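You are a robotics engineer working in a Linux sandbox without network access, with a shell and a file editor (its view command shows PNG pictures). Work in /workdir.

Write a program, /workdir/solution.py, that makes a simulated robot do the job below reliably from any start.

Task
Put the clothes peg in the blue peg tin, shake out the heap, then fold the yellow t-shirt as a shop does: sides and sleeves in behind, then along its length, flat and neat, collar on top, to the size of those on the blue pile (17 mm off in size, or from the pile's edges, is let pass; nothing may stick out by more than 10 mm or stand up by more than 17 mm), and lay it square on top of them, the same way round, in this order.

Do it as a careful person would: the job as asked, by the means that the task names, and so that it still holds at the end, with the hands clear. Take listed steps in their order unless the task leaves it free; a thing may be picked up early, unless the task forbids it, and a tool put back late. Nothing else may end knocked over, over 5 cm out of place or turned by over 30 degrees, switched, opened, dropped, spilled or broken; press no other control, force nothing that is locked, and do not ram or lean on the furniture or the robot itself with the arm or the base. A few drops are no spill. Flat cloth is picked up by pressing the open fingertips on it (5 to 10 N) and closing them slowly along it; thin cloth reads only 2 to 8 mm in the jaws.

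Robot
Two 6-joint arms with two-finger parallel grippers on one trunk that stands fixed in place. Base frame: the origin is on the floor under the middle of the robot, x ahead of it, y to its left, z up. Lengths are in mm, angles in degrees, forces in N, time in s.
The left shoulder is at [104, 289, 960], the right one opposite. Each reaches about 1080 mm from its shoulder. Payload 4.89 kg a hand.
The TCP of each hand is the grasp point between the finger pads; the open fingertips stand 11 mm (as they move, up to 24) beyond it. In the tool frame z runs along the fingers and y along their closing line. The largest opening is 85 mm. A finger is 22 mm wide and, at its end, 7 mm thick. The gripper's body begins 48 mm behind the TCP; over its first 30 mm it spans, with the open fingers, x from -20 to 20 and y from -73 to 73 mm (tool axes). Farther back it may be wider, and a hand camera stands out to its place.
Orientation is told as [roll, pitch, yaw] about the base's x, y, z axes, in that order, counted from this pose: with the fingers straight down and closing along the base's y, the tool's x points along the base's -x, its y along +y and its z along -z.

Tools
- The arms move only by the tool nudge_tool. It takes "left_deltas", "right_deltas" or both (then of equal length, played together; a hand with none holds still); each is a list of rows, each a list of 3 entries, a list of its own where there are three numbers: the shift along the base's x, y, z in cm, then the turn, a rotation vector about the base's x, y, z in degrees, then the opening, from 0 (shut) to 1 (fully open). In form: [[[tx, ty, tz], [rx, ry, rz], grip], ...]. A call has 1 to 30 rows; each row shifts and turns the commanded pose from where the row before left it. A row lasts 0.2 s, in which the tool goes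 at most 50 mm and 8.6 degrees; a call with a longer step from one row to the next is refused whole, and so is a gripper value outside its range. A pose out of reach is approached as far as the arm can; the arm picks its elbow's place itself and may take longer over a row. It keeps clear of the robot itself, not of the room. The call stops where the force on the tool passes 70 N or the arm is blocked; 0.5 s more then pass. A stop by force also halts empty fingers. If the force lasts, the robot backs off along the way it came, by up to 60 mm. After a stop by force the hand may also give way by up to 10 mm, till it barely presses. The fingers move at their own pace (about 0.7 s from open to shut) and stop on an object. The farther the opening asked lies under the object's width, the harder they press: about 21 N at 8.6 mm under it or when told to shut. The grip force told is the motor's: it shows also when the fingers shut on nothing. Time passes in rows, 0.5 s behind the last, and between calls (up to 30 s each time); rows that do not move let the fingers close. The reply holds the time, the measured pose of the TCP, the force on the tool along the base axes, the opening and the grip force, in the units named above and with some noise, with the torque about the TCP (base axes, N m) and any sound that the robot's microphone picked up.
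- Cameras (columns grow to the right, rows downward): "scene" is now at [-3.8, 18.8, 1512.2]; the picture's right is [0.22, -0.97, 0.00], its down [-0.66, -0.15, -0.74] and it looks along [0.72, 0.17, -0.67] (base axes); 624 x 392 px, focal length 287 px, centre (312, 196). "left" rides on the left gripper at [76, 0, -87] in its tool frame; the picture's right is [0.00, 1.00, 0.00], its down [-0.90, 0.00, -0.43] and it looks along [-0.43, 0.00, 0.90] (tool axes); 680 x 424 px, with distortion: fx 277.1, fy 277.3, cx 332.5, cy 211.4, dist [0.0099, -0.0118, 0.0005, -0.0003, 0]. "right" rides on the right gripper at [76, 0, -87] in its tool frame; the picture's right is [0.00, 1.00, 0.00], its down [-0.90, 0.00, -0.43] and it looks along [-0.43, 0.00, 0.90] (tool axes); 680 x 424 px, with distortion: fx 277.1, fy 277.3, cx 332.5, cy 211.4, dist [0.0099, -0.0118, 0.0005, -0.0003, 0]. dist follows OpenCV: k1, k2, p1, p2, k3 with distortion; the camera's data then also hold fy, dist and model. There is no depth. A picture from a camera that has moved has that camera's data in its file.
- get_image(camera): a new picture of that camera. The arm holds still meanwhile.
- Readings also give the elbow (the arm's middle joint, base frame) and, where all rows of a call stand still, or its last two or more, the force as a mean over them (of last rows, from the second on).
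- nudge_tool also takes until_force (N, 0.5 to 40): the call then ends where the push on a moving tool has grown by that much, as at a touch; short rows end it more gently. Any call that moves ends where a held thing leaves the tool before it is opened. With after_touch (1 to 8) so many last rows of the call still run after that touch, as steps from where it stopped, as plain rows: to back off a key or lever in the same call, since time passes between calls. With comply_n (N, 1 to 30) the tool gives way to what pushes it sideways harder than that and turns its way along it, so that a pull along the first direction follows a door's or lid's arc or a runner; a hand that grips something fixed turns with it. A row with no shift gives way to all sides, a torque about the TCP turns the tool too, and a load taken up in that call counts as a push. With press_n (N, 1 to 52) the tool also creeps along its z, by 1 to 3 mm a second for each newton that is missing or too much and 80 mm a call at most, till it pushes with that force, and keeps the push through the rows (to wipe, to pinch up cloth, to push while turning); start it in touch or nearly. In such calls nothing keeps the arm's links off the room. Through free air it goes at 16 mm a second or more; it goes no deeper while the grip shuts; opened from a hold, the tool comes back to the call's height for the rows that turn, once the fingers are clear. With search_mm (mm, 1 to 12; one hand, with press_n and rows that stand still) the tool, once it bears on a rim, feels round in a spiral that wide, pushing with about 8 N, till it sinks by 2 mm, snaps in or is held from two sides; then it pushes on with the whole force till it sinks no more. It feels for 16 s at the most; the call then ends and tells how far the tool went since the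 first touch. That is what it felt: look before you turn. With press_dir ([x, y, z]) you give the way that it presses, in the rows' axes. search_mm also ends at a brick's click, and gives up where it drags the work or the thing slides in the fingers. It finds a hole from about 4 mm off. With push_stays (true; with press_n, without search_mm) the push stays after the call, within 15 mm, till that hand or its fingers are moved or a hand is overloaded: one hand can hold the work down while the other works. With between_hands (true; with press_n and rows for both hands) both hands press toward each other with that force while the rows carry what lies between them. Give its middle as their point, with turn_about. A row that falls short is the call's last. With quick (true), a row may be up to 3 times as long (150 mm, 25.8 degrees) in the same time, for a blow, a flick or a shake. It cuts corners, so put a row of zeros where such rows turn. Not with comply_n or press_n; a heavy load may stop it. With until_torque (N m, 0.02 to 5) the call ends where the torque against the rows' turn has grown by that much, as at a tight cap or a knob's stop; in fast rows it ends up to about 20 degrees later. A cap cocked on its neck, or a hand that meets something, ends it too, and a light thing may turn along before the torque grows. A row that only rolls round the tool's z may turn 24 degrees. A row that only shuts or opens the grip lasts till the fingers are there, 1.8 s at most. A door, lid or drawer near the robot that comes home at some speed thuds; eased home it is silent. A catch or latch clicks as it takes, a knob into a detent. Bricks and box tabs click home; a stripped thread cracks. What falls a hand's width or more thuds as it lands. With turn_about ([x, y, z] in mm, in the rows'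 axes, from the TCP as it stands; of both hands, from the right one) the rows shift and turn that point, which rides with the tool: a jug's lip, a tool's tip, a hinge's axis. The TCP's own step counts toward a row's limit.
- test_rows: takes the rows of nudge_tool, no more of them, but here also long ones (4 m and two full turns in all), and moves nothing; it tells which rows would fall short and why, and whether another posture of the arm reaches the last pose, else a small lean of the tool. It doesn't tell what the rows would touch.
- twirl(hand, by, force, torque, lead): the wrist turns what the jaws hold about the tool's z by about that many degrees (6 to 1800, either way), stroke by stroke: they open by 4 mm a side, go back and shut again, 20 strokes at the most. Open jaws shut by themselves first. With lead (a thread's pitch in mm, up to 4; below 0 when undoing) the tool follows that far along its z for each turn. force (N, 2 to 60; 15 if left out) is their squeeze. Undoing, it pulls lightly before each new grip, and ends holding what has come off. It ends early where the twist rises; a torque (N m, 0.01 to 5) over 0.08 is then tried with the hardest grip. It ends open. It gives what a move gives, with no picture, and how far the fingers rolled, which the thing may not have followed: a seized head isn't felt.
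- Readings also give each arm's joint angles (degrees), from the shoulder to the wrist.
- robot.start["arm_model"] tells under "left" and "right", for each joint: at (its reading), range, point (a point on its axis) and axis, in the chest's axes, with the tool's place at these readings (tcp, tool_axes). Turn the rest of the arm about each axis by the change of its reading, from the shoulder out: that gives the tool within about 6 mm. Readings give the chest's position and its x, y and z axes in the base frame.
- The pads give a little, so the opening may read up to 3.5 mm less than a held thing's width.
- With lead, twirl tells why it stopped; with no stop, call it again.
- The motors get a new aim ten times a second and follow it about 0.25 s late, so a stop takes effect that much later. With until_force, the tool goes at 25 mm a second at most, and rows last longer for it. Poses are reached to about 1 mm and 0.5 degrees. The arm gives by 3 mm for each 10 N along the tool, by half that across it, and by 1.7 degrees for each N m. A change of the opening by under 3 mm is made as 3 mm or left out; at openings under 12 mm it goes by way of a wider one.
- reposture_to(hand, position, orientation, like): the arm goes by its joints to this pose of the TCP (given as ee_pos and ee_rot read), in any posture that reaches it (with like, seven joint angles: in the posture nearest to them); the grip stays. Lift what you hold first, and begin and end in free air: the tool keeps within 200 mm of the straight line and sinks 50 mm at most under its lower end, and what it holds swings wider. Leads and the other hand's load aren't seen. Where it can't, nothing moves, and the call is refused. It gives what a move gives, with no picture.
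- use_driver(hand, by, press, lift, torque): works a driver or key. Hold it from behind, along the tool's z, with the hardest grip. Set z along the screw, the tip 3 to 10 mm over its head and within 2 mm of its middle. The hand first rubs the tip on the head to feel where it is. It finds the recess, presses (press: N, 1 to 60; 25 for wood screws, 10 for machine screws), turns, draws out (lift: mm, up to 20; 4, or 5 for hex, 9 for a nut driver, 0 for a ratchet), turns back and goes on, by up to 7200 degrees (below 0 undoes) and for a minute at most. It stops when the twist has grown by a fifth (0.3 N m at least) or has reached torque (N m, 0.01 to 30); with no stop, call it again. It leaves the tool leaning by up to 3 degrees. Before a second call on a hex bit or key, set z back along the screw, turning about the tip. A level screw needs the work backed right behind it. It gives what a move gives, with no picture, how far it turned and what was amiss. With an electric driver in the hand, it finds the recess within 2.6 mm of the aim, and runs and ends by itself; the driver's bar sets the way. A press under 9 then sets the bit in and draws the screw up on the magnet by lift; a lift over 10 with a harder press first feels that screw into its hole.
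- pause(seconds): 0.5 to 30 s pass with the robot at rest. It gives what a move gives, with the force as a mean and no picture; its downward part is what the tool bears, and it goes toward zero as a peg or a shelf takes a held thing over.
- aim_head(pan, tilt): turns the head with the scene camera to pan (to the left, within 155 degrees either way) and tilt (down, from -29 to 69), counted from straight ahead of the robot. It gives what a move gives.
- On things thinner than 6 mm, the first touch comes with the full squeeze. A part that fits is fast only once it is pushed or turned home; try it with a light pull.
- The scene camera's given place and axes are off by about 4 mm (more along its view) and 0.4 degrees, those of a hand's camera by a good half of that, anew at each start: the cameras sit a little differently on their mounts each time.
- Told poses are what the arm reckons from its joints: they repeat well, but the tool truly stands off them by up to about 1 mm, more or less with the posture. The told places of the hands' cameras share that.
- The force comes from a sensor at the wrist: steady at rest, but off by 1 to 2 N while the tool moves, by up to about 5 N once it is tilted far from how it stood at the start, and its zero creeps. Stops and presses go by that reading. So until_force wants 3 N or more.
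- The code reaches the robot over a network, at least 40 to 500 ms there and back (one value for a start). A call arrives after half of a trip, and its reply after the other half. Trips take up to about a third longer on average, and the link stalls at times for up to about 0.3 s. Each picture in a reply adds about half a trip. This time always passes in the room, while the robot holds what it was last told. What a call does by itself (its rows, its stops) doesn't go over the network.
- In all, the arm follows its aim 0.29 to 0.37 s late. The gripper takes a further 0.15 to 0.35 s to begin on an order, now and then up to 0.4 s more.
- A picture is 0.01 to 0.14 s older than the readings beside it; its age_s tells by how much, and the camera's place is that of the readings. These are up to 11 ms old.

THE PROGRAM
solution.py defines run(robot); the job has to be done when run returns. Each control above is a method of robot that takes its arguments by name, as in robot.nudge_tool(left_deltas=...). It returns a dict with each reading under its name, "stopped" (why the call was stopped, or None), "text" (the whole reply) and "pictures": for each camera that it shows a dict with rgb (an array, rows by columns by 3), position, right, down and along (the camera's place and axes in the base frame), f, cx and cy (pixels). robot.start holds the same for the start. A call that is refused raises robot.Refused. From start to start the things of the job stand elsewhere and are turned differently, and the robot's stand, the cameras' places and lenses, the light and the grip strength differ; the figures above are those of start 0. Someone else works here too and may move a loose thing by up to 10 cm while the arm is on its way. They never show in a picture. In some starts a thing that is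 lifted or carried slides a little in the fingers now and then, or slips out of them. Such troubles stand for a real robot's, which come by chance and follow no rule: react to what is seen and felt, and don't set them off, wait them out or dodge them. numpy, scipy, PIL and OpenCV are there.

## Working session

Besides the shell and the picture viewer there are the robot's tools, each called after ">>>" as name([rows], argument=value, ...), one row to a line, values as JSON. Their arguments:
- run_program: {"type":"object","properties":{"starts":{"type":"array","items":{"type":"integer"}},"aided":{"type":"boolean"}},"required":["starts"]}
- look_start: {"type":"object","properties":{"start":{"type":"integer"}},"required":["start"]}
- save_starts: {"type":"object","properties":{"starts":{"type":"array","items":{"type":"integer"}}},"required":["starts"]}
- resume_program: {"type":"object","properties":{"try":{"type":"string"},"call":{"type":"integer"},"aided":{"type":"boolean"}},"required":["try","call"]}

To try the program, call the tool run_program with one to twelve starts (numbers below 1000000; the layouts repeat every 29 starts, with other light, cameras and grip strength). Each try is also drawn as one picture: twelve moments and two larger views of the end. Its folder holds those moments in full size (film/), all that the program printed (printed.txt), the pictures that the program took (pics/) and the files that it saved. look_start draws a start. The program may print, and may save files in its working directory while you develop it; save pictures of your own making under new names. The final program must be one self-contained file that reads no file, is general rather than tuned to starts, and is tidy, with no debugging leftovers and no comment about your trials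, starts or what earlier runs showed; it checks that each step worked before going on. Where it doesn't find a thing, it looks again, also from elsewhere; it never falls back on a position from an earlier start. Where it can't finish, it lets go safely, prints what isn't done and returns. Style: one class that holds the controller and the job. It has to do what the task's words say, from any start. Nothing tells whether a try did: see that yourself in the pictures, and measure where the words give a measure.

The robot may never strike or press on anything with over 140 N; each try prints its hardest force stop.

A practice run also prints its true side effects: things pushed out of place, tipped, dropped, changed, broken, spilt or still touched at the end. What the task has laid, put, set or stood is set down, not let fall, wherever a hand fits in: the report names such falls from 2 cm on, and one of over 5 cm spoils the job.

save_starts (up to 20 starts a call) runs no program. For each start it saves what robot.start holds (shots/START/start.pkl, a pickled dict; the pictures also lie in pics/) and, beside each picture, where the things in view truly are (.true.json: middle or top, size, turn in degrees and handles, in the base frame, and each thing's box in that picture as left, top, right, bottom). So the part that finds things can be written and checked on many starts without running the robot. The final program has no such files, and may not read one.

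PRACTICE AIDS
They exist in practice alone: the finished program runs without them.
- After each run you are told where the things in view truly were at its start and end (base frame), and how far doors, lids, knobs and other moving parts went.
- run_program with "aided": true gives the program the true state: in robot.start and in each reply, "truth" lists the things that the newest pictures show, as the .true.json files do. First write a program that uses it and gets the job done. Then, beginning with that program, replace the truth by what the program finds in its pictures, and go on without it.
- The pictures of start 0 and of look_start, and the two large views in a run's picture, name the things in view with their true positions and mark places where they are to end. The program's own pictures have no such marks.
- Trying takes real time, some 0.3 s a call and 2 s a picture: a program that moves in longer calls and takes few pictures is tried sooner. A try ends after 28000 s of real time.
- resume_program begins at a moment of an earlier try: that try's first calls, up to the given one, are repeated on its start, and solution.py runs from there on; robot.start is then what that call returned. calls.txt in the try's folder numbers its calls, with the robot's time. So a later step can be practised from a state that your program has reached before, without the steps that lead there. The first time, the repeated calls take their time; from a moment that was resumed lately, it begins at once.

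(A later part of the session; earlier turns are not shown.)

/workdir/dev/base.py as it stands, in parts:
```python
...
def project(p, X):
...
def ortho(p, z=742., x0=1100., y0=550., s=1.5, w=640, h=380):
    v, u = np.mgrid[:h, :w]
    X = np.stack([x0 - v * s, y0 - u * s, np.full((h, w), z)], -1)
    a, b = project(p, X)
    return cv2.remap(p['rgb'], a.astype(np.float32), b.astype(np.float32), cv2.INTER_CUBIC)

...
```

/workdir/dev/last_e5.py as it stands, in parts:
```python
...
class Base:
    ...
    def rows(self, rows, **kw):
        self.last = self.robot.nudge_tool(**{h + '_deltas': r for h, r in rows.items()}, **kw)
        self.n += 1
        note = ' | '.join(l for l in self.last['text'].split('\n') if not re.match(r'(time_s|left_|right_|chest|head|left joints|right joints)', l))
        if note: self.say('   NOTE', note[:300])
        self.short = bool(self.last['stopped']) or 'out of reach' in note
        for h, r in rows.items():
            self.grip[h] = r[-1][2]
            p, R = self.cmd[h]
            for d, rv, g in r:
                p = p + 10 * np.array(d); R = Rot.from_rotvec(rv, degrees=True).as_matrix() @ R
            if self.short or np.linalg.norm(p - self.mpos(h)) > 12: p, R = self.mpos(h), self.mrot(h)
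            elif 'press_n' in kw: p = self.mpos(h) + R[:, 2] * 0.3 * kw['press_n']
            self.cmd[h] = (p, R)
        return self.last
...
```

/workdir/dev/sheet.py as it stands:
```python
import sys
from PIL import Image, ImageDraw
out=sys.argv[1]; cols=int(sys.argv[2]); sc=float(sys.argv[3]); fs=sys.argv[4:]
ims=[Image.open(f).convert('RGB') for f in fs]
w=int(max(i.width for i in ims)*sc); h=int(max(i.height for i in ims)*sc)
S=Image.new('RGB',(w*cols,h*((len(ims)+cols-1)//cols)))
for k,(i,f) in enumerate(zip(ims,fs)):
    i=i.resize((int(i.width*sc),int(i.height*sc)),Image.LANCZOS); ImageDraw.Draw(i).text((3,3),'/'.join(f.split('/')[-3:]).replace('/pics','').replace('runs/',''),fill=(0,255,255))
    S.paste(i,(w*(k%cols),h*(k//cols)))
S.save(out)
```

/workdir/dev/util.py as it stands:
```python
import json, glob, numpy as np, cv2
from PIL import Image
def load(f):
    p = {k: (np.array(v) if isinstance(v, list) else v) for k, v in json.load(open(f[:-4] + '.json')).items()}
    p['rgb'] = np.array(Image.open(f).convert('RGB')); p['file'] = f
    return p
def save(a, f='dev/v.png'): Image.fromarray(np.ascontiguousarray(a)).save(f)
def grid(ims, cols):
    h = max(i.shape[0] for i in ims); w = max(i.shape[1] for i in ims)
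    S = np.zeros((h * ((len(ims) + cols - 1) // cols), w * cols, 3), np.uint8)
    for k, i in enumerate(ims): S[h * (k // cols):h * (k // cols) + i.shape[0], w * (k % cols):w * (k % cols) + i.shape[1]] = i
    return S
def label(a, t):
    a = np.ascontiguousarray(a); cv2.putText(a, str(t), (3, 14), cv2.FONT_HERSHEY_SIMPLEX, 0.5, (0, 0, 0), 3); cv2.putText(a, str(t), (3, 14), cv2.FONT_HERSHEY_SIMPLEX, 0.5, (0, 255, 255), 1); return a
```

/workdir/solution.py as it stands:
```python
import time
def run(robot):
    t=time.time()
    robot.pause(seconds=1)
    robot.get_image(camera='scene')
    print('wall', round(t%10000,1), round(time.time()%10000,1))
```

```bash
cd /workdir; grep -o 'n=[0-9]* t=[0-9.]* real=[0-9]*' runs/004_start0/*.txt | tail -8; echo; grep -o 'n=[0-9]* t=[0-9.]* real=[0-9]*' runs/005_start0/*.txt | tail -8; cat dev/e3.py | sed -n 1,82p; cat runs/008_start1/pics/041_left.json; cat shots/0/pics/000_scene.true.json
```

```text
SG = {'left': 1, 'right': -1}
OTHER = {'left': 'right', 'right': 'left'}
HX, HY = 780., 80.
def side(h, pitch=-80, yaw=45): return rpy(0, pitch, -yaw * SG[h])
def wait_pose(h, z=980): return ([HX - 220, HY + 230 * SG[h], z], side(h))
def shake(b, hs, n=2, a=9):
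    up = [[0, 0, a], [0, 0, 0], 0]; dn = [[0, 0, -a], [0, 0, 0], 0]; z = [[0,0,0],[0,0,0],0]
    b.rows({h: [up, dn] * n + [z] for h in hs}, quick=True)
def lowest(b, pics, top):
    V = hull(pics, (HX - 140, HY - 140, 800), (HX + 170, HY + 140, top), 6.)
    z0 = np.sort(V[:, 2])[2]
    low = V[V[:, 2] < z0 + 8]
    c = low[np.argmin(np.linalg.norm(low - np.median(low, 0), axis=1))]
    near = V[(V[:, 2] < z0 + 26) & (np.linalg.norm(V[:, :2] - c[:2], axis=1) < 35)]
    return np.array([*near[:, :2].mean(0), z0], float)
def take_lowest(b, h):
    o = OTHER[h]
    R = side(h); z = R[:, 2]
    s = b.pic('scene'); p1 = b.pic(h); b.truth('hang')
    tip = lowest(b, [s, p1], b.pos(o)[2]); b.say('tip1', tip)
    tip[2] = max(tip[2], 915)
    b.go(**{h: (tip + [0, 0, 10] - 110 * z, R, 1.0)}, step=48); b.log('pre')
    s = b.pic('scene'); p2 = b.pic(h); b.truth('pre')
    tip = lowest(b, [s, p2], b.pos(o)[2]); b.say('tip2', tip)
    if tip[2] < 900: raise RuntimeError('dropped')
    t = tip + [0, 0, 18] + 3 * z
    b.go(**{h: [(t - 70 * z,), (t,), (None, None, 0.0)]}, step=35); b.log('took')
    return b.last[h + '_opening'] > 0.8
def look(b, tag):
    b.go(left=[(b.pos('left') + [0, 0, 60], None, 1.0), ([800, 260, 1100], rpy(0, 3, 0))], right=[(b.pos('right') + [0, 0, 60], None, 1.0), ([800, -30, 1100], rpy(0, 3, 0))], step=48)
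    ps = [b.pic(h) for h in HANDS]; b.truth(tag)
    cv2.imwrite(f'top_{b.n:03d}_{tag}.png', np.hstack([ortho(p) for p in ps])[..., ::-1])
def pinch(b, P, Rs, op=0.4):
    b.go(**{h: [([*P[h][:2], 840], Rs[h], op), ([*P[h][:2], 775],)] for h in P}, step=48); b.log('over')
    b.go(**{h: ([*P[h][:2], 764],) for h in P}, step=8); b.log('down')
    b.still(3, {h: op for h in P}, press_n=7); b.log('press')
    b.still(3, {h: [0.27, 0.15, 0.0] for h in P}, press_n=7); b.log('pinch')
def run(robot):
    b = Base(robot)
    variant = int(abs(b.pos('left')[0]) * 10) % 2
    b.say('variant', variant)
    b.go(left=([810, 50, 920], rpy(0, 0, -30)), right=wait_pose('right'), step=48)
    robot.aim_head(pan=5, tilt=28); b.n += 1
    b.go(left=[([810, 50, 825],), (None, None, 0.0)]); b.log('grab')
    b.go(left=[([800, 50, 1000],), ([HX, HY, 1300], side('left'))], step=48); b.log('lift')
    hold = 'left'
    for k in range(5):
        h = OTHER[hold]
        if not take_lowest(b, h):
            b.go(**{h: (*wait_pose(h), 1.0)}, step=48); continue
        L = np.linalg.norm(b.pos('left') - b.pos('right')); b.say('L', L)
        if L > 385 and k > 0: break
        b.go(**{hold: (None, None, 1.0)})
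        b.go(**{hold: [(wait_pose(hold)[0][:2] + [b.pos(hold)[2]],), wait_pose(hold)], h: [(b.pos(h) + [0, 0, 150],), ([HX, HY, 1390], side(h))]}, step=48); b.log('swap')
        hold = h
        shake(b, [h]); b.log('shake')
    pl, pr = b.pos('left'), b.pos('right')
    w = L / 2 - 5; m = (pl[2] + pr[2]) / 2; up = 1 if hold == 'right' else -1
    def arc(a): return np.array([0, w * np.sin(np.radians(a)), -up * w * np.cos(np.radians(a))])
    C = lambda a: np.array([HX + 70 * a / 90, HY + 80 * a / 90, m + (1080 - m) * a / 90])
    b.go(left=[(C(a) + arc(a), side('left', -80 + 40 * a / 90)) for a in (30, 60, 90)], right=[(C(a) - arc(a), side('right', -80 + 40 * a / 90)) for a in (30, 60, 90)], step=48); b.log('spread')
    b.pic('scene'); b.truth('spread')
    b.go(**{h: [([860, 160 + SG[h] * w, 990],), ([660, 160 + SG[h] * w, 785],), (None, None, 0.6)] for h in HANDS}, step=35); b.log('laid')
    look(b, 'diag')
    c = np.array(b.shirt['own_corners'], float); mid = np.array(b.shirt['centre'], float)
    pts = c[2:4] if variant == 0 else c[0:2]
    pts = pts[np.argsort(-pts[:, 1])]
    P = {}
    for h, q in zip(HANDS, pts):
        d = mid[:2] - q[:2]; P[h] = q[:2] + 22 * d / np.linalg.norm(d)
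    d = P['left'] - P['right']; ang = np.degrees(np.arctan2(-d[0], d[1]))
    Rs = {h: rpy(0, 0, ang - 90 * SG[h]) for h in HANDS}
    b.say('P', P, ang, [slack(h, [*P[h], 764], Rs[h])[0] for h in HANDS])
    pinch(b, P, Rs)
    w = 172 if variant == 0 else 110
    b.go(**{h: [([*P[h], 860],), ([800, 160 + SG[h] * w, 1130], rpy(0, 0, -90 * SG[h]))] for h in HANDS}, step=48); b.log('lifted')
    b.pic('scene'); b.truth('lifted')
    shake(b, HANDS)
    b.pic('scene'); b.truth('shaken')
    H = 275 if variant == 0 else 320
    b.go(**{h: [([680 + H * .75, 160 + SG[h] * w, 765 + H],), ([680 + H * .5, 160 + SG[h] * w, 765 + H * .55],), ([690, 160 + SG[h] * w, 790],), ([650, 160 + SG[h] * w, 770],), (None, None, 0.5)] for h in HANDS}, step=35); b.log('laid')
    look(b, 'flat')
{"position": [712.1, 301.4, 1163.4], "right": [0.002, 1.0, -0.0037], "down": [0.8869, -0.0001, 0.462], "along": [0.462, -0.0041, -0.8868], "f": 277.1, "cx": 332.5, "cy": 211.4, "fy": 277.3, "dist": [0.0099, -0.0118, 0.0005, -0.0003, 0], "model": "radial", "age_s": 0.084}{"time_s": 0.0, "things": [{"name": "clothes peg", "centre": [817.0, 438.0, 745.0], "size": [16.0, 72.0, 11.0], "yaw": -122.0, "tilt": 0, "foot_top_z": [740.0, 751.0], "box": [248, 182, 264, 193]}, {"name": "peg tin", "top": [920.0, 540.0, 744.0], "size": [84.0, 114.0], "yaw": -90.0}, {"name": "yellow t-shirt", "centre": [807.0, 36.0, 772.0], "corners": [[709.0, 80.0, 742.0], [878.0, -64.0, 744.0], [908.0, -15.0, 744.0], [759.0, 153.0, 748.0]], "top_z": 851.0, "own_corners": [[886.0, 40.0, 741.0], [814.0, 31.0, 741.0], [758.0, 134.0, 741.0], [862.0, -41.0, 741.0]], "lies_open": 0.21, "neck": [723.0, 58.0, 745.0], "box": [321, 181, 380, 222]}]}
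```

```bash
cd /workdir; grep -h -o 'real[= ][0-9.]*' runs/004_start0/printed.txt | tail -3; tail -5 runs/004_start0/printed.txt | cut -c1-200; tail -3 runs/005_start0/printed.txt | cut -c1-200; python dev/sheet.py dev/v.png 3 1.0 runs/008_start7/pics/0{3,4,5,6}*_scene.png runs/008_start1/pics/0{37,53,69}_scene.png; ls runs/008_start7/pics/
```

```text
real=170
real=262
real=303
  TRUTH  {'centre': [807.0, 19.0, 1338.0], 'corners': [[740.0, -1.0, 1352.0], [820.0, -77.0, 1227.0], [888.0, 59.0, 1305.0], [767.0, 88.0, 1303.0]], 'top_z': 1431.0, 'own_corners': [[861.0, 25.0, 1304
[side] t=25.7 real=262 stop=None L [759.4, 49.8, 1399.5] [-0.8, -70.0, -28.8] F[-2.7, -3.9, -0.2] o=8.4 g=19.8 R [500.3, -300.0, 1100.0] [-0.9, -65.2, 51.0] F[-1.0, 3.1, -0.5] o=85.2 g=0.1
  TRUTH  {'centre': [806.0, 19.0, 1338.0], 'corners': [[740.0, -1.0, 1352.0], [820.0, -77.0, 1227.0], [887.0, 60.0, 1305.0], [767.0, 88.0, 1303.0]], 'top_z': 1430.0, 'own_corners': [[861.0, 25.0, 1304
[shake] t=30.1 real=303 stop=None L [759.6, 49.2, 1399.7] [-0.8, -70.1, -28.8] F[-2.6, -4.1, -0.3] o=8.4 g=20.0 R [500.3, -300.1, 1099.9] [-0.6, -65.2, 50.8] F[-0.9, 3.3, -0.5] o=85.2 g=0.1
  TRUTH  {'centre': [805.0, 20.0, 1337.0], 'corners': [[740.0, -1.0, 1352.0], [817.0, -74.0, 1224.0], [886.0, 61.0, 1303.0], [766.0, 88.0, 1304.0]], 'top_z': 1431.0, 'own_corners': [[853.0, 28.0, 1300
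L 697.5812139098931
[spread] t=41.7 real=238 stop=None L [769.8, 483.7, 1250.6] [-1.3, -80.0, -28.9] F[-3.1, -4.8, 0.3] o=0.0 g=17.3 R [770.0, -183.6, 1249.5] [0.8, -79.9, 34.4] F[-1.0, 5.4, -1.3] o=0.0 g=17.2
  TRUTH spread {'centre': [853.0, 30.0, 758.0], 'corners': [[709.0, 41.0, 754.0], [816.0, -96.0, 749.0], [967.0, 36.0, 769.0], [821.0, 167.0, 748.0]], 'top_z': 797.0, 'own_corners': [[857.0, 52.0, 742
000_left.json
000_left.png
000_right.json
000_right.png
000_scene.json
000_scene.png
007_scene.json
007_scene.png
008_right.json
008_right.png
010_scene.json
010_scene.png
011_right.json
011_right.png
018_scene.json
018_scene.png
019_left.json
019_left.png
021_scene.json
021_scene.png
022_left.json
022_left.png
026_scene.json
026_scene.png
032_scene.json
032_scene.png
035_scene.json
035_scene.png
037_scene.json
037_scene.png
041_left.json
041_left.png
042_right.json
042_right.png
047_scene.json
047_scene.png
053_scene.json
053_scene.png
057_left.json
057_left.png
058_right.json
058_right.png
063_scene.json
063_scene.png
069_scene.json
069_scene.png
073_left.json
073_left.png
074_right.json
074_right.png
```

View /workdir/dev/v.png

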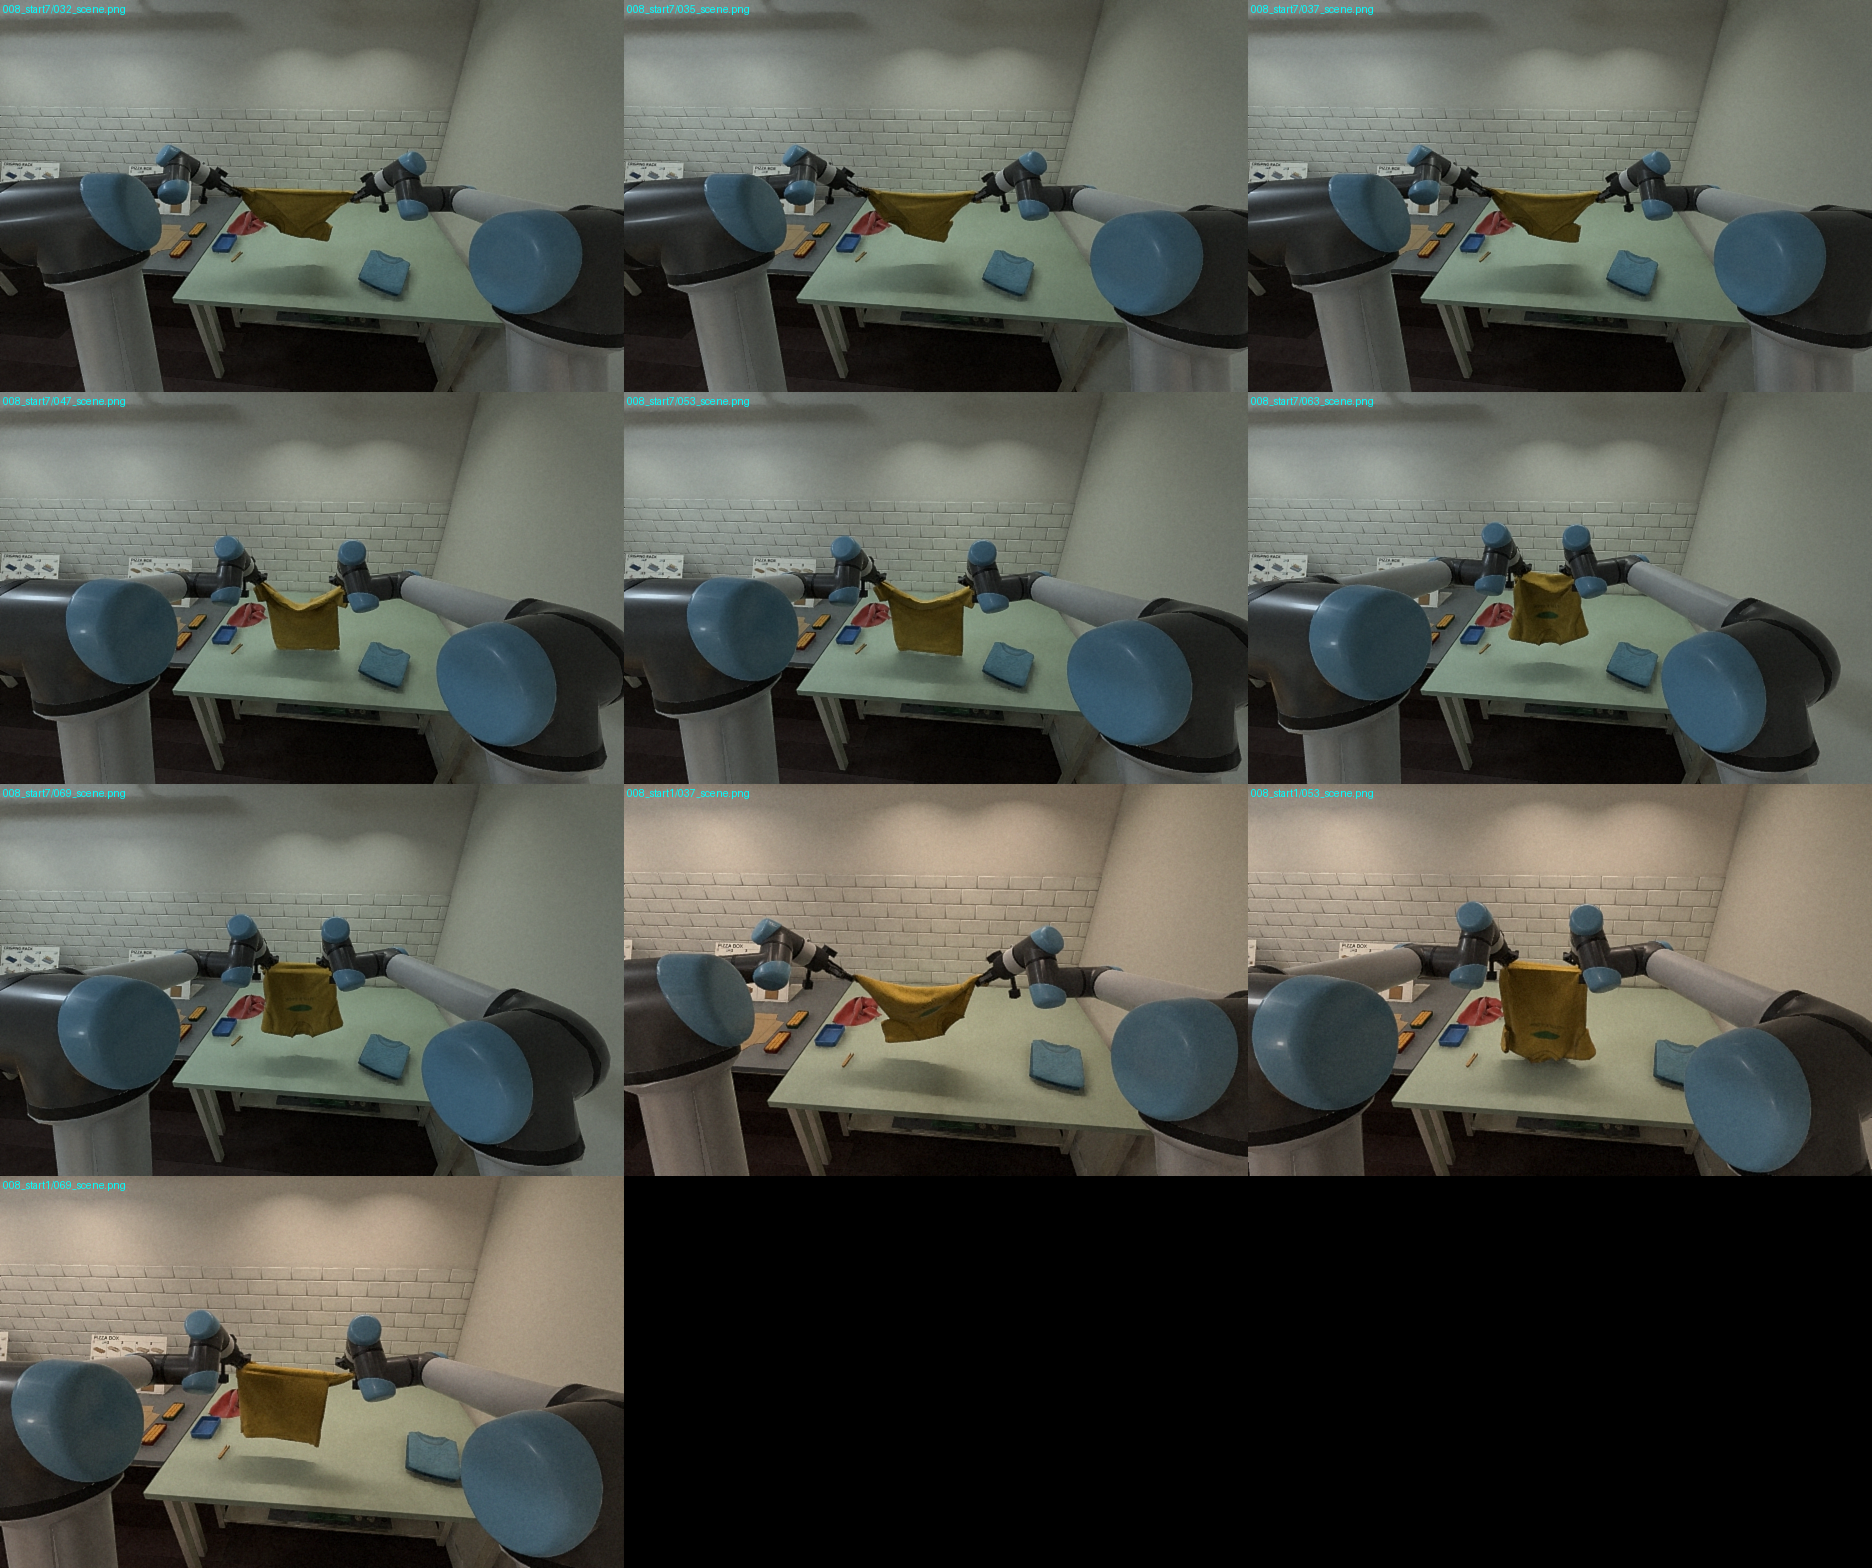

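```bash
cd /workdir; cat dev/list.py; cat > dev/t1.py <<'E'
exec(open('dev/base.py').read()); exec(open('dev/util.py').read())
for s in range(29):
    T={}
    for f in glob.glob(f'shots/{s}/pics/*.true.json'):
        for t in json.load(open(f))['things']: T[t['name']]=t
    if s==0: print(list(T))
    for n,t in T.items():
        if n not in('clothes peg','peg tin','yellow t-shirt'): print(s,n,{k:v for k,v in t.items() if k not in('name','box')})
E
python dev/t1.py | cut -c1-200
```

```text
import pickle,json,glob
import numpy as np
from PIL import Image
for s in list(range(31))+[58]:
    d=pickle.load(open(f'shots/{s}/start.pkl','rb'))
    th={}
    for c in ['scene','left','right']:
        for t in json.load(open(f'shots/{s}/pics/000_{c}.true.json'))['things']: th[t['name']]=t
    p=th.get('clothes peg',{}); t=th.get('peg tin',{}); y=th.get('yellow t-shirt',{})
    print(s,'peg',p.get('centre'),p.get('size'),p.get('yaw'),p.get('foot_top_z'),'tin',t.get('top'),t.get('size'),t.get('yaw'),'sh',y.get('centre'),y.get('top_z'),y.get('lies_open'),[k for k in th if k not in('clothes peg','peg tin','yellow t-shirt')], d['head pan, tilt'], d['chest position'])
for k in range(4):
    im=Image.new('RGB',(624*3,392*3))
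    for i in range(9):
        s=k*9+i
        if s>30: break
        im.paste(Image.open(f'shots/{s}/pics/000_scene.png'),(624*(i%3),392*(i//3)))
    im.save(f'dev/sc{k}.png')
['clothes peg', 'peg tin', 'yellow t-shirt']
4 folded blue t-shirt {'centre': [775.0, -239.0, 750.0], 'size': [189.0, 229.0, 21.0], 'yaw': -67.0, 'tilt': 0, 'foot_top_z': [738.0, 762.0]}
5 folded blue t-shirt {'centre': [747.0, -334.0, 771.0], 'size': [189.0, 229.0, 21.0], 'yaw': -88.0, 'tilt': 0, 'foot_top_z': [761.0, 782.0]}
7 folded blue t-shirt {'centre': [798.0, -240.0, 750.0], 'size': [189.0, 229.0, 21.0], 'yaw': -117.0, 'tilt': 0, 'foot_top_z': [738.0, 762.0]}
8 folded blue t-shirt {'centre': [781.0, -363.0, 771.0], 'size': [189.0, 229.0, 21.0], 'yaw': -109.0, 'tilt': 0, 'foot_top_z': [761.0, 782.0]}
9 blue peg tin {'centre': [920.0, 540.0, 755.0], 'size': [90.0, 120.0, 30.0], 'yaw': -90.0, 'tilt': 0, 'foot_top_z': [740.0, 770.0]}
9 folded blue t-shirt {'centre': [737.0, -239.0, 771.0], 'size': [189.0, 229.0, 21.0], 'yaw': -88.0, 'tilt': 0, 'foot_top_z': [761.0, 782.0]}
10 folded blue t-shirt {'centre': [842.0, -242.0, 771.0], 'size': [189.0, 229.0, 21.0], 'yaw': -68.0, 'tilt': 0, 'foot_top_z': [761.0, 782.0]}
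11 folded blue t-shirt {'centre': [770.0, -240.0, 750.0], 'size': [189.0, 229.0, 21.0], 'yaw': -87.0, 'tilt': 0, 'foot_top_z': [738.0, 762.0]}
11 blue peg tin {'centre': [920.0, 540.0, 755.0], 'size': [90.0, 120.0, 30.0], 'yaw': -90.0, 'tilt': 0, 'foot_top_z': [740.0, 770.0]}
12 folded blue t-shirt {'centre': [854.0, -223.0, 750.0], 'size': [189.0, 229.0, 21.0], 'yaw': -103.0, 'tilt': 0, 'foot_top_z': [738.0, 762.0]}
12 blue peg tin {'centre': [920.0, 540.0, 755.0], 'size': [90.0, 120.0, 30.0], 'yaw': -90.0, 'tilt': 0, 'foot_top_z': [740.0, 770.0]}
14 blue peg tin {'centre': [920.0, 540.0, 755.0], 'size': [90.0, 120.0, 30.0], 'yaw': -90.0, 'tilt': 0, 'foot_top_z': [740.0, 770.0]}
16 folded blue t-shirt {'centre': [813.0, -259.0, 750.0], 'size': [189.0, 229.0, 21.0], 'yaw': -103.0, 'tilt': 0, 'foot_top_z': [738.0, 762.0]}
17 folded blue t-shirt {'centre': [826.0, -237.0, 750.0], 'size': [189.0, 229.0, 21.0], 'yaw': -76.0, 'tilt': 0, 'foot_top_z': [738.0, 762.0]}
19 red fry carton {'centre': [860.0, 740.0, 752.0], 'size': [54.0, 118.0, 24.0], 'yaw': -90.0, 'tilt': 0, 'foot_top_z': [740.0, 764.0]}
20 folded blue t-shirt {'centre': [796.0, -234.0, 750.0], 'size': [189.0, 229.0, 21.0], 'yaw': -96.0, 'tilt': 0, 'foot_top_z': [738.0, 762.0]}
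21 blue peg tin {'centre': [920.0, 540.0, 755.0], 'size': [90.0, 120.0, 30.0], 'yaw': -90.0, 'tilt': 0, 'foot_top_z': [740.0, 770.0]}
24 folded blue t-shirt {'centre': [784.0, -239.0, 750.0], 'size': [189.0, 229.0, 21.0], 'yaw': -78.0, 'tilt': 0, 'foot_top_z': [738.0, 762.0]}
```

```bash
cd /workdir; cat > dev/t2.py <<'E'
exec(open('dev/base.py').read()); exec(open('dev/util.py').read())
ims=[]
for s in range(29):
    p=load(f'shots/{s}/pics/000_scene.png')
    im=ortho(p,782,1080,0,2.,290,260)
    ims.append(label(im,s))
save(grid(ims,6))
E
python dev/t2.py
```

```text
(no output)
```

View /workdir/dev/v.png

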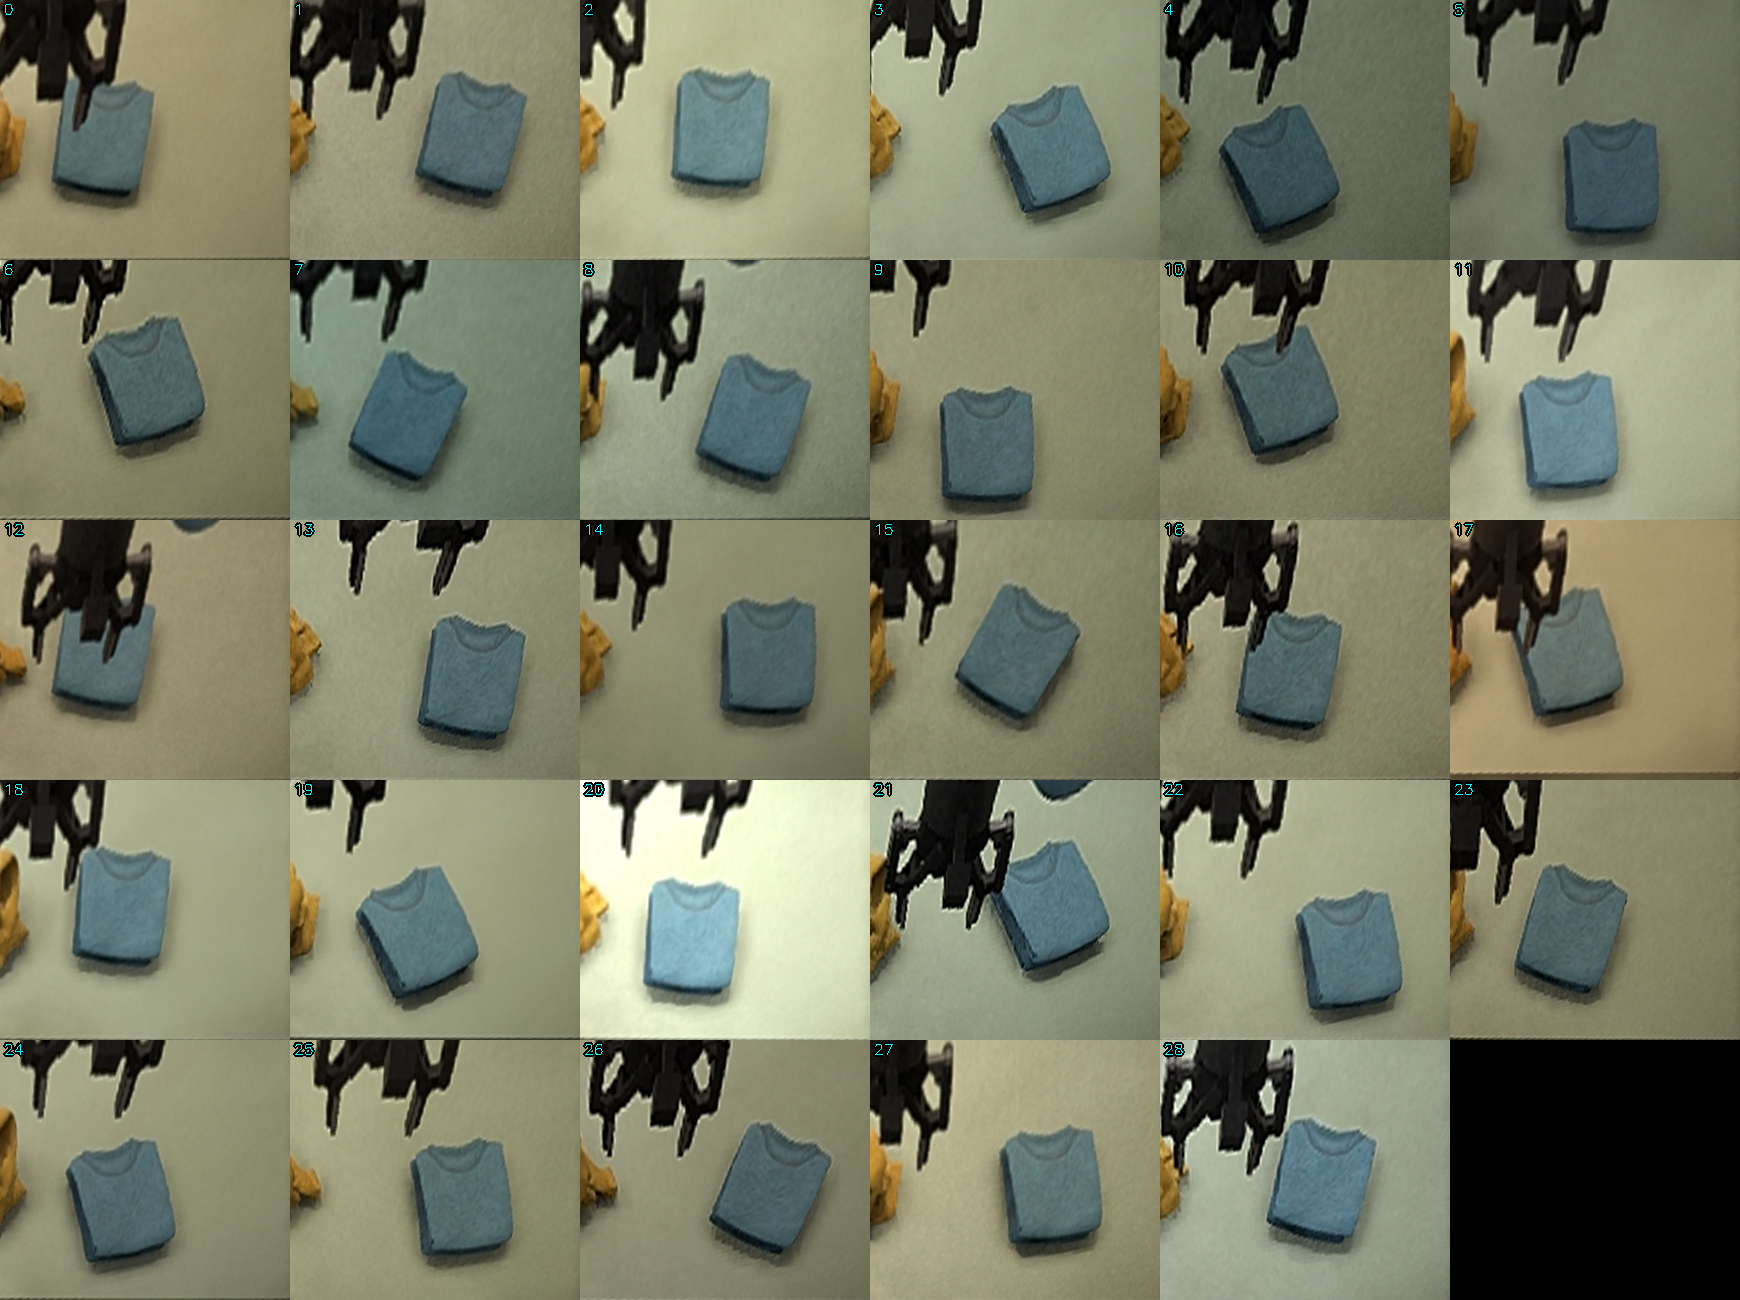

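```bash
cd /workdir; cat > dev/t3.py <<'E'
exec(open('dev/base.py').read()); exec(open('dev/util.py').read())
ims=[]
for s in (0,5,1,2,6,7,11,15):
    p=load(f'shots/{s}/pics/000_right.png')
    t=[t for t in json.load(open(f'shots/{s}/pics/000_scene.true.json'))['things'] if 'yellow' in t['name']][0]
    im=np.ascontiguousarray(ortho(p,742,1060,250,1.,400,420))
    for k,c in enumerate(t['own_corners']+[t['neck']]):
        a,b=project(p,np.array(c)); 
        cv2.circle(im,(int(250-c[1]),int(1060-c[0])),4,[(255,0,0),(255,0,0),(0,0,255),(0,0,255),(255,255,255)][k],-1)
    ims.append(label(im,s))
save(grid(ims,4))
import pickle
d=pickle.load(open('shots/0/start.pkl','rb')); 
for j in d['arm_model']['left']['joints'] if isinstance(d['arm_model']['left'],dict) and 'joints' in d['arm_model']['left'] else []: print(j)
print({k:v for k,v in d['arm_model']['left'].items() if k!='joints'})
print(list(d))
E
python dev/t3.py
```

```text
{'at': [-18.8, -13.87, 0.0, 111.86, 98.14, 89.91, -19.05], 'range': [[-170.0, 170.0], [-95.0, 112.0], [0.0, 0.0], [2.0, 164.0], [-66.0, 273.0], [-170.0, 170.0], [-175.0, 175.0]], 'point': [[60.0, 420.0, 0.0], [104.5, 289.4, 0.0], [104.5, 289.4, 0.0], [-34.2, 380.5, 412.6], [333.3, 505.6, 358.1], [374.2, 385.4, 358.1], [469.2, 417.6, 258.4]], 'axis': [[0.0, 0.0, -1.0], [-0.3222, 0.9467, 0.0], [0.0, 0.0, 0.0], [-0.3222, 0.9467, 0.0], [0.3222, -0.9467, 0.0], [0.9467, 0.3222, 0.0026], [-0.003, 0.0007, 1.0]], 'slides': [False, False, False, False, False, False, False], 'tcp': [469.6, 417.5, 116.3], 'tool_axes': [[-1.0, 0.0045, -0.003], [0.0045, 1.0, -0.0007], [0.003, -0.0007, -1.0]]}
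['stopped', 'text', 'time_s', 'left_ee_pos', 'left_ee_rot', 'left_wrist_force', 'left_torque', 'left_opening', 'left_grip_force', 'left_joint angles', 'left_elbow', 'right_ee_pos', 'right_ee_rot', 'right_wrist_force', 'right_torque', 'right_opening', 'right_grip_force', 'right_joint angles', 'right_elbow', 'chest position', 'chest axes', 'head pan, tilt', 'pictures', 'arm_model']
```

View /workdir/dev/v.png

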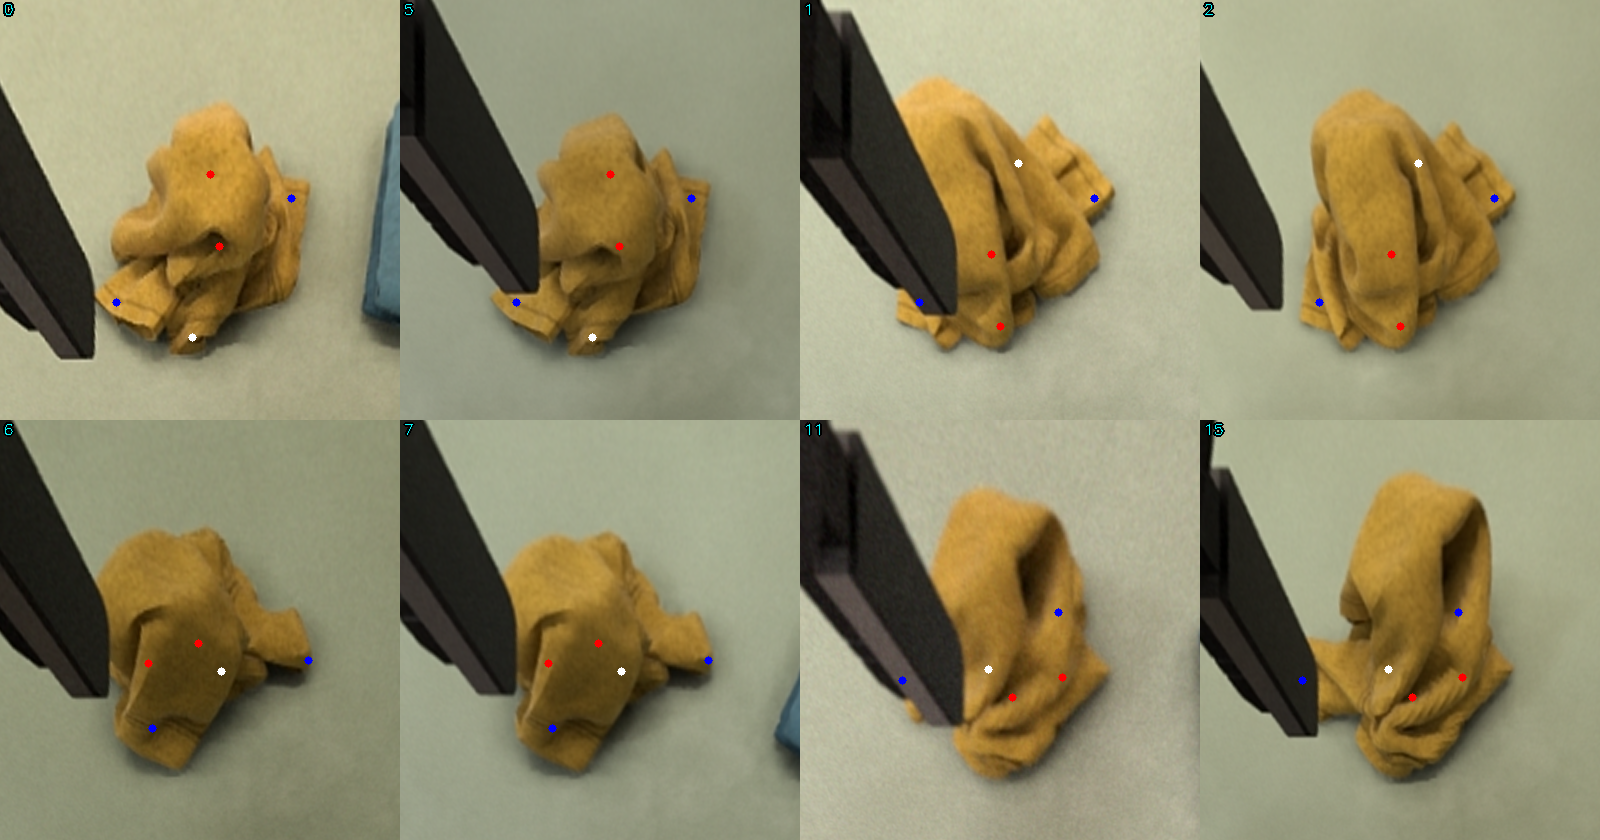

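```bash
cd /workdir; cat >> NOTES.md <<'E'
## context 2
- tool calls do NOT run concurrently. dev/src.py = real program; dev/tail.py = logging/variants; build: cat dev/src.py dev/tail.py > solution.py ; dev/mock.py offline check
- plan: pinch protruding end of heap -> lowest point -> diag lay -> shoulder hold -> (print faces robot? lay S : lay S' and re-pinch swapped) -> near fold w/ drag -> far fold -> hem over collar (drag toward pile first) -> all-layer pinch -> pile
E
cat > dev/src.py <<'E'
"""Put the peg in its tin, shake out the t-shirt, fold it as a shop does and lay it on the pile.

Lengths are in mm and angles in degrees. A hand's pose is six numbers: the place of its shut
fingertips, its yaw, and the horizontal vector by which it leans from the vertical. A place on the
shirt is (u, v): u sideways from its middle, v down from the corners of its neck.
"""
import cv2
import numpy as np
from scipy import ndimage
from scipy.spatial.transform import Rotation

HANDS = ('left', 'right')
SIDE = {'left': 1, 'right': -1}
OTHER = {'left': 'right', 'right': 'left'}
DOWN = np.diag([-1., 1., -1.])
UP = np.array([0., 0., 1.])
TIP = 24.                 # shut fingertips beyond the TCP
SPAN = 85.                # largest opening
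REACH_MARGIN = 20.

# The map of the table top that the pictures are laid on.
CELL = 2.
ORIGIN = np.array([500., -640.])
GRID = np.stack(np.meshgrid(ORIGIN[0] + CELL * np.arange(340), ORIGIN[1] + CELL * np.arange(670), indexing='ij'), -1)

# Half the outline of the spread shirt, from the middle of the neck round to the hem.
NECK, SHOULDER, CUFF_TOP, CUFF_LOW, ARMPIT, HEM = np.array(
    [(52, 0), (137, 43), (252, 116), (197, 200), (163, 185), (163, 448)], float)
HALF_OUTLINE = np.array([(0, 15), (28, 11), NECK, (62, 9), SHOULDER, CUFF_TOP, CUFF_LOW, ARMPIT, HEM])
OUTLINE = np.vstack([HALF_OUTLINE, HALF_OUTLINE[:0:-1] * (-1, 1)])
PRINT = np.array([0., 142.])


def unit(vector):
    vector = np.asarray(vector, float)
    return vector / max(np.linalg.norm(vector), 1e-9)


def heading(angle):
    return np.array([np.cos(np.radians(angle)), np.sin(np.radians(angle))])


def angle_of(vector):
    return float(np.degrees(np.arctan2(vector[1], vector[0])))


def wrap(angle):
    return (angle + 180) % 360 - 180


def tool_axes(poses):
    """The tool's axes, as columns, for each pose."""
    poses = np.atleast_2d(poses)
    zero = np.zeros(len(poses))
    lean = Rotation.from_rotvec(np.c_[-poses[:, 5], poses[:, 4], zero], degrees=True)
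    return (lean * Rotation.from_rotvec(np.c_[zero, zero, poses[:, 3]], degrees=True)).as_matrix() @ DOWN


def to_table(frame, uv):
    """Shirt places on the table; a frame is the neck's place and the way that the collar points."""
    return frame[:2] + np.asarray(uv, float) @ np.array([heading(frame[2] + 90), -heading(frame[2])])


def to_shirt(frame, xy):
    return (np.asarray(xy, float) - frame[:2]) @ np.array([heading(frame[2] + 90), -heading(frame[2])]).T


def sample(image, xy):
    """A map's values at places on the table."""
    index = (np.asarray(xy, float) - ORIGIN) / CELL
    values = ndimage.map_coordinates(image.astype(np.float32), index.reshape(-1, 2).T, order=1, mode='nearest')
    return values.reshape(index.shape[:-1])


def project(picture, points):
    """Pixel columns and rows of points in the base frame."""
    rays = np.asarray(points, float) - picture['position']
    depth = np.maximum(rays @ picture['along'], 1e-3)
    x, y = rays @ picture['right'] / depth, rays @ picture['down'] / depth
    if 'dist' in picture:
        k1, k2, p1, p2, k3 = picture['dist']
        r2 = np.minimum(x * x + y * y, 2.5)
        scale = 1 + r2 * (k1 + r2 * (k2 + r2 * k3))
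        x, y = (x * scale + 2 * p1 * x * y + p2 * (r2 + 2 * x * x),
                y * scale + p1 * (r2 + 2 * y * y) + 2 * p2 * x * y)
    return picture['cx'] + picture['f'] * x, picture['cy'] + picture.get('fy', picture['f']) * y


def lay_on_map(picture, image, height):
    """An image of this picture laid on the map at a height, and where the open fingers leave it free."""
    column, row = project(picture, np.dstack([GRID, np.full(GRID.shape[:2], height)]))
    seen = (column > 1) & (column < image.shape[1] - 2) & (row > 1) & (row < image.shape[0] - 2)
    x, y = np.abs(column - picture['cx']) / picture['f'], (row - picture['cy']) / picture['f']
    seen &= ~((y > 0.12) & (x > 0.30) & (x < 0.56 + 1.45 * np.maximum(y - 0.2, 0)) | (y > 0.56))
    return cv2.remap(image.astype(np.float32), column.astype(np.float32), row.astype(np.float32), cv2.INTER_LINEAR), seen


def shirt_masks(picture):
    """The pixels of the shirt, and those of the green print on its front."""
    red, green, blue = np.moveaxis(cv2.GaussianBlur(picture['rgb'], (0, 0), 0.7).astype(np.float32) + 1, -1, 0)
    yellow = (blue < 0.5 * red) & (green > 0.58 * red) & (green < 0.97 * red) & (red > 25) & (blue < 0.6 * green)
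    leafy = (green > 0.97 * red) & (blue < 0.68 * green) & (green > 18)
    mask = cv2.morphologyEx((yellow | leafy & (green > 1.2 * red)).astype(np.uint8), cv2.MORPH_OPEN, np.ones((2, 2), np.uint8))
    mask = cv2.morphologyEx(mask, cv2.MORPH_CLOSE, np.ones((3, 3), np.uint8))
    count, labels = cv2.connectedComponents(mask)
    area = np.bincount(labels[yellow], minlength=count)
    area[0] = 0
    mask = np.isin(labels, np.flatnonzero(area > max(40, 0.15 * area.max())))
    holes, count = ndimage.label(ndimage.binary_fill_holes(mask) & ~mask)
    for hole in range(1, count + 1):
        inside = holes == hole
        if inside.sum() < 30 or np.median(green[inside] / red[inside]) > 1.3 or leafy[inside].mean() > 0.5:
            mask |= inside
    return mask, mask & (green > 1.1 * red)


def largest(mask):
    labels, count = ndimage.label(mask)
    return labels == 1 + np.argmax(np.bincount(labels.ravel())[1:]) if count else mask


def signed_distance(mask):
    """Distance from a map's edge, below zero inside."""
    mask = mask.astype(np.uint8)
    outside = cv2.distanceTransform(1 - mask, cv2.DIST_L2, cv2.DIST_MASK_PRECISE)
    inside = cv2.distanceTransform(mask, cv2.DIST_L2, cv2.DIST_MASK_PRECISE)
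    return CELL * (outside - inside + mask - 0.5)


def rim(polygon, step=6.):
    """Points along a polygon, with their outward normals."""
    points, normals = [], []
    for start, end in zip(polygon, np.roll(polygon, -1, 0)):
        count = max(1, round(np.linalg.norm(end - start) / step))
        along = unit(end - start)
        points.append(start + (np.arange(count)[:, None] + 0.5) / count * (end - start))
        normals.append(np.tile([along[1], -along[0]], (count, 1)))
    return np.concatenate(points), np.concatenate(normals)


RIM, RIM_NORMALS = rim(OUTLINE)
COLLAR_WEIGHTS = (RIM[:, 1] < 100) * np.select([np.abs(RIM[:, 0]) < 75, np.abs(RIM[:, 0]) < 150], [2.5, 1.], 0.5)
BODY_WEIGHTS = 1. * ((RIM[:, 1] > 250) | (np.abs(RIM[:, 0]) < 110))


def refine_frame(distance, frame, weights):
    """Move the outline onto the map's edge; gives the frame and the share of the outline that fits."""
    points, normals, weights = RIM[weights > 0], RIM_NORMALS[weights > 0], weights[weights > 0]
    for scale in (14, 10, 8, 6, 4, 4, 3):
        places = to_table(frame, points)
        outward = to_table(frame, normals) - frame[:2]
        miss = sample(distance, places)
        arm = places - places.mean(0)
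        slopes = np.c_[outward, arm[:, 0] * outward[:, 1] - arm[:, 1] * outward[:, 0]]
        trust = weights / (1 + (miss / scale) ** 2) ** 2
        step = np.linalg.solve(slopes.T @ (trust[:, None] * slopes) + np.diag([.3, .3, 3e3]), -slopes.T @ (trust * miss))
        lever = frame[:2] - places.mean(0)
        frame = frame + [step[0] - step[2] * lever[1], step[1] + step[2] * lever[0], np.degrees(step[2])]
    miss = sample(distance, to_table(frame, points))
    return frame, float(weights @ np.exp(-(miss / 4.5) ** 2) / weights.sum())


def find_frame(mask, weights):
    """Search the whole map for the weighted part of the outline; gives the best frame and its score."""
    points, normals, share = RIM[weights > 0], RIM_NORMALS[weights > 0], weights[weights > 0] / weights.sum()
    chest = np.array([(u, v) for u in range(-120, 121, 20) for v in (55, 75)], float)
    probes = np.concatenate([points - 6 * normals, points + 6 * normals, points + 14 * normals, chest])
    votes = np.concatenate([share, -share / 2, -share / 2, np.full(len(chest), 0.5 / len(chest))])
    coarse = cv2.resize(mask.astype(np.float32), None, fx=0.5, fy=0.5, interpolation=cv2.INTER_AREA)
    cells = np.argwhere(coarse > 0)
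    low, high = cells.min(0), cells.max(0) + 1
    coarse = np.pad(coarse[low[0]:high[0], low[1]:high[1]], 15)
    middle, guesses = points.mean(0), []
    for angle in range(-180, 180, 4):
        turned = np.array([0., 0., angle])
        offsets = np.round(to_table(turned, probes - middle) / (2 * CELL)).astype(int)
        radius = np.abs(offsets).max()
        kernel = np.zeros((2 * radius + 1, 2 * radius + 1), np.float32)
        np.add.at(kernel, tuple((offsets + radius).T), votes)
        response = cv2.filter2D(coarse, -1, kernel, borderType=cv2.BORDER_CONSTANT)
        best = np.unravel_index(response.argmax(), response.shape)
        place = ORIGIN + CELL / 2 + 2 * CELL * (low - 15 + best) - to_table(turned, middle)
        guesses.append((response[best], np.array([*place, angle])))
    distance, found = signed_distance(mask), []
    for _, guess in sorted(guesses, key=lambda entry: -entry[0])[:8]:
        frame, score = refine_frame(distance, guess, weights)
        found.append((frame, score * float(sample(mask, to_table(frame, chest)).mean())))
    return max(found, key=lambda entry: entry[1])


def edge_along(mask, start, way, reach):
    """How far from a place on the cloth its edge lies in a direction."""
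    steps = np.arange(0., reach, 0.5)
    outside = sample(mask, start + steps[:, None] * way) < 0.5
    return float(steps[np.argmax(outside)]) if outside.any() else float(reach)


def box_of(mask):
    """Middle, width, length and direction of the length of the least rectangle round a map."""
    middle, size, angle = cv2.minAreaRect(GRID[mask].astype(np.float32))
    if size[0] > size[1]:
        return np.array(middle), size[1] + CELL / 2, size[0] + CELL / 2, angle
    return np.array(middle), size[0] + CELL / 2, size[1] + CELL / 2, angle + 90


class ShirtFolder:
    """The controller of both arms and the job that they do."""

    HANG = np.array([780., 80., 1390.])      # where one hand holds up the shirt
    PINCH_GRIP = 0.4
    shoulder_u = 125.

    def __init__(self, robot):
        self.robot = robot
        self.reading = robot.start
        chest = np.array(robot.start['chest position'], float)
        self.base = {hand: chest + robot.start['arm_model'][hand]['point'][0] for hand in HANDS}
        self.pose = {hand: self.measured(hand, 0.) for hand in HANDS}
        self.grip = {hand: min(1., round(self.opening(hand) / SPAN, 1)) for hand in HANDS}
        self.holding = set()
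        self.table = 740.
        self.pile = None

    # ------------------------------------------------------------------ the arms

    def opening(self, hand):
        return self.reading[hand + '_opening']

    def force(self, hand):
        return np.array(self.reading[hand + '_wrist_force'], float)

    def measured(self, hand, near_yaw):
        """The hand's pose as the newest reading tells it."""
        axes = Rotation.from_euler('xyz', self.reading[hand + '_ee_rot'], degrees=True).as_matrix() @ DOWN
        lean = -unit(axes[:2, 2]) * np.degrees(np.arccos(np.clip(-axes[2, 2], -1, 1)))
        upright = Rotation.from_rotvec([lean[1], -lean[0], 0], degrees=True).as_matrix() @ axes
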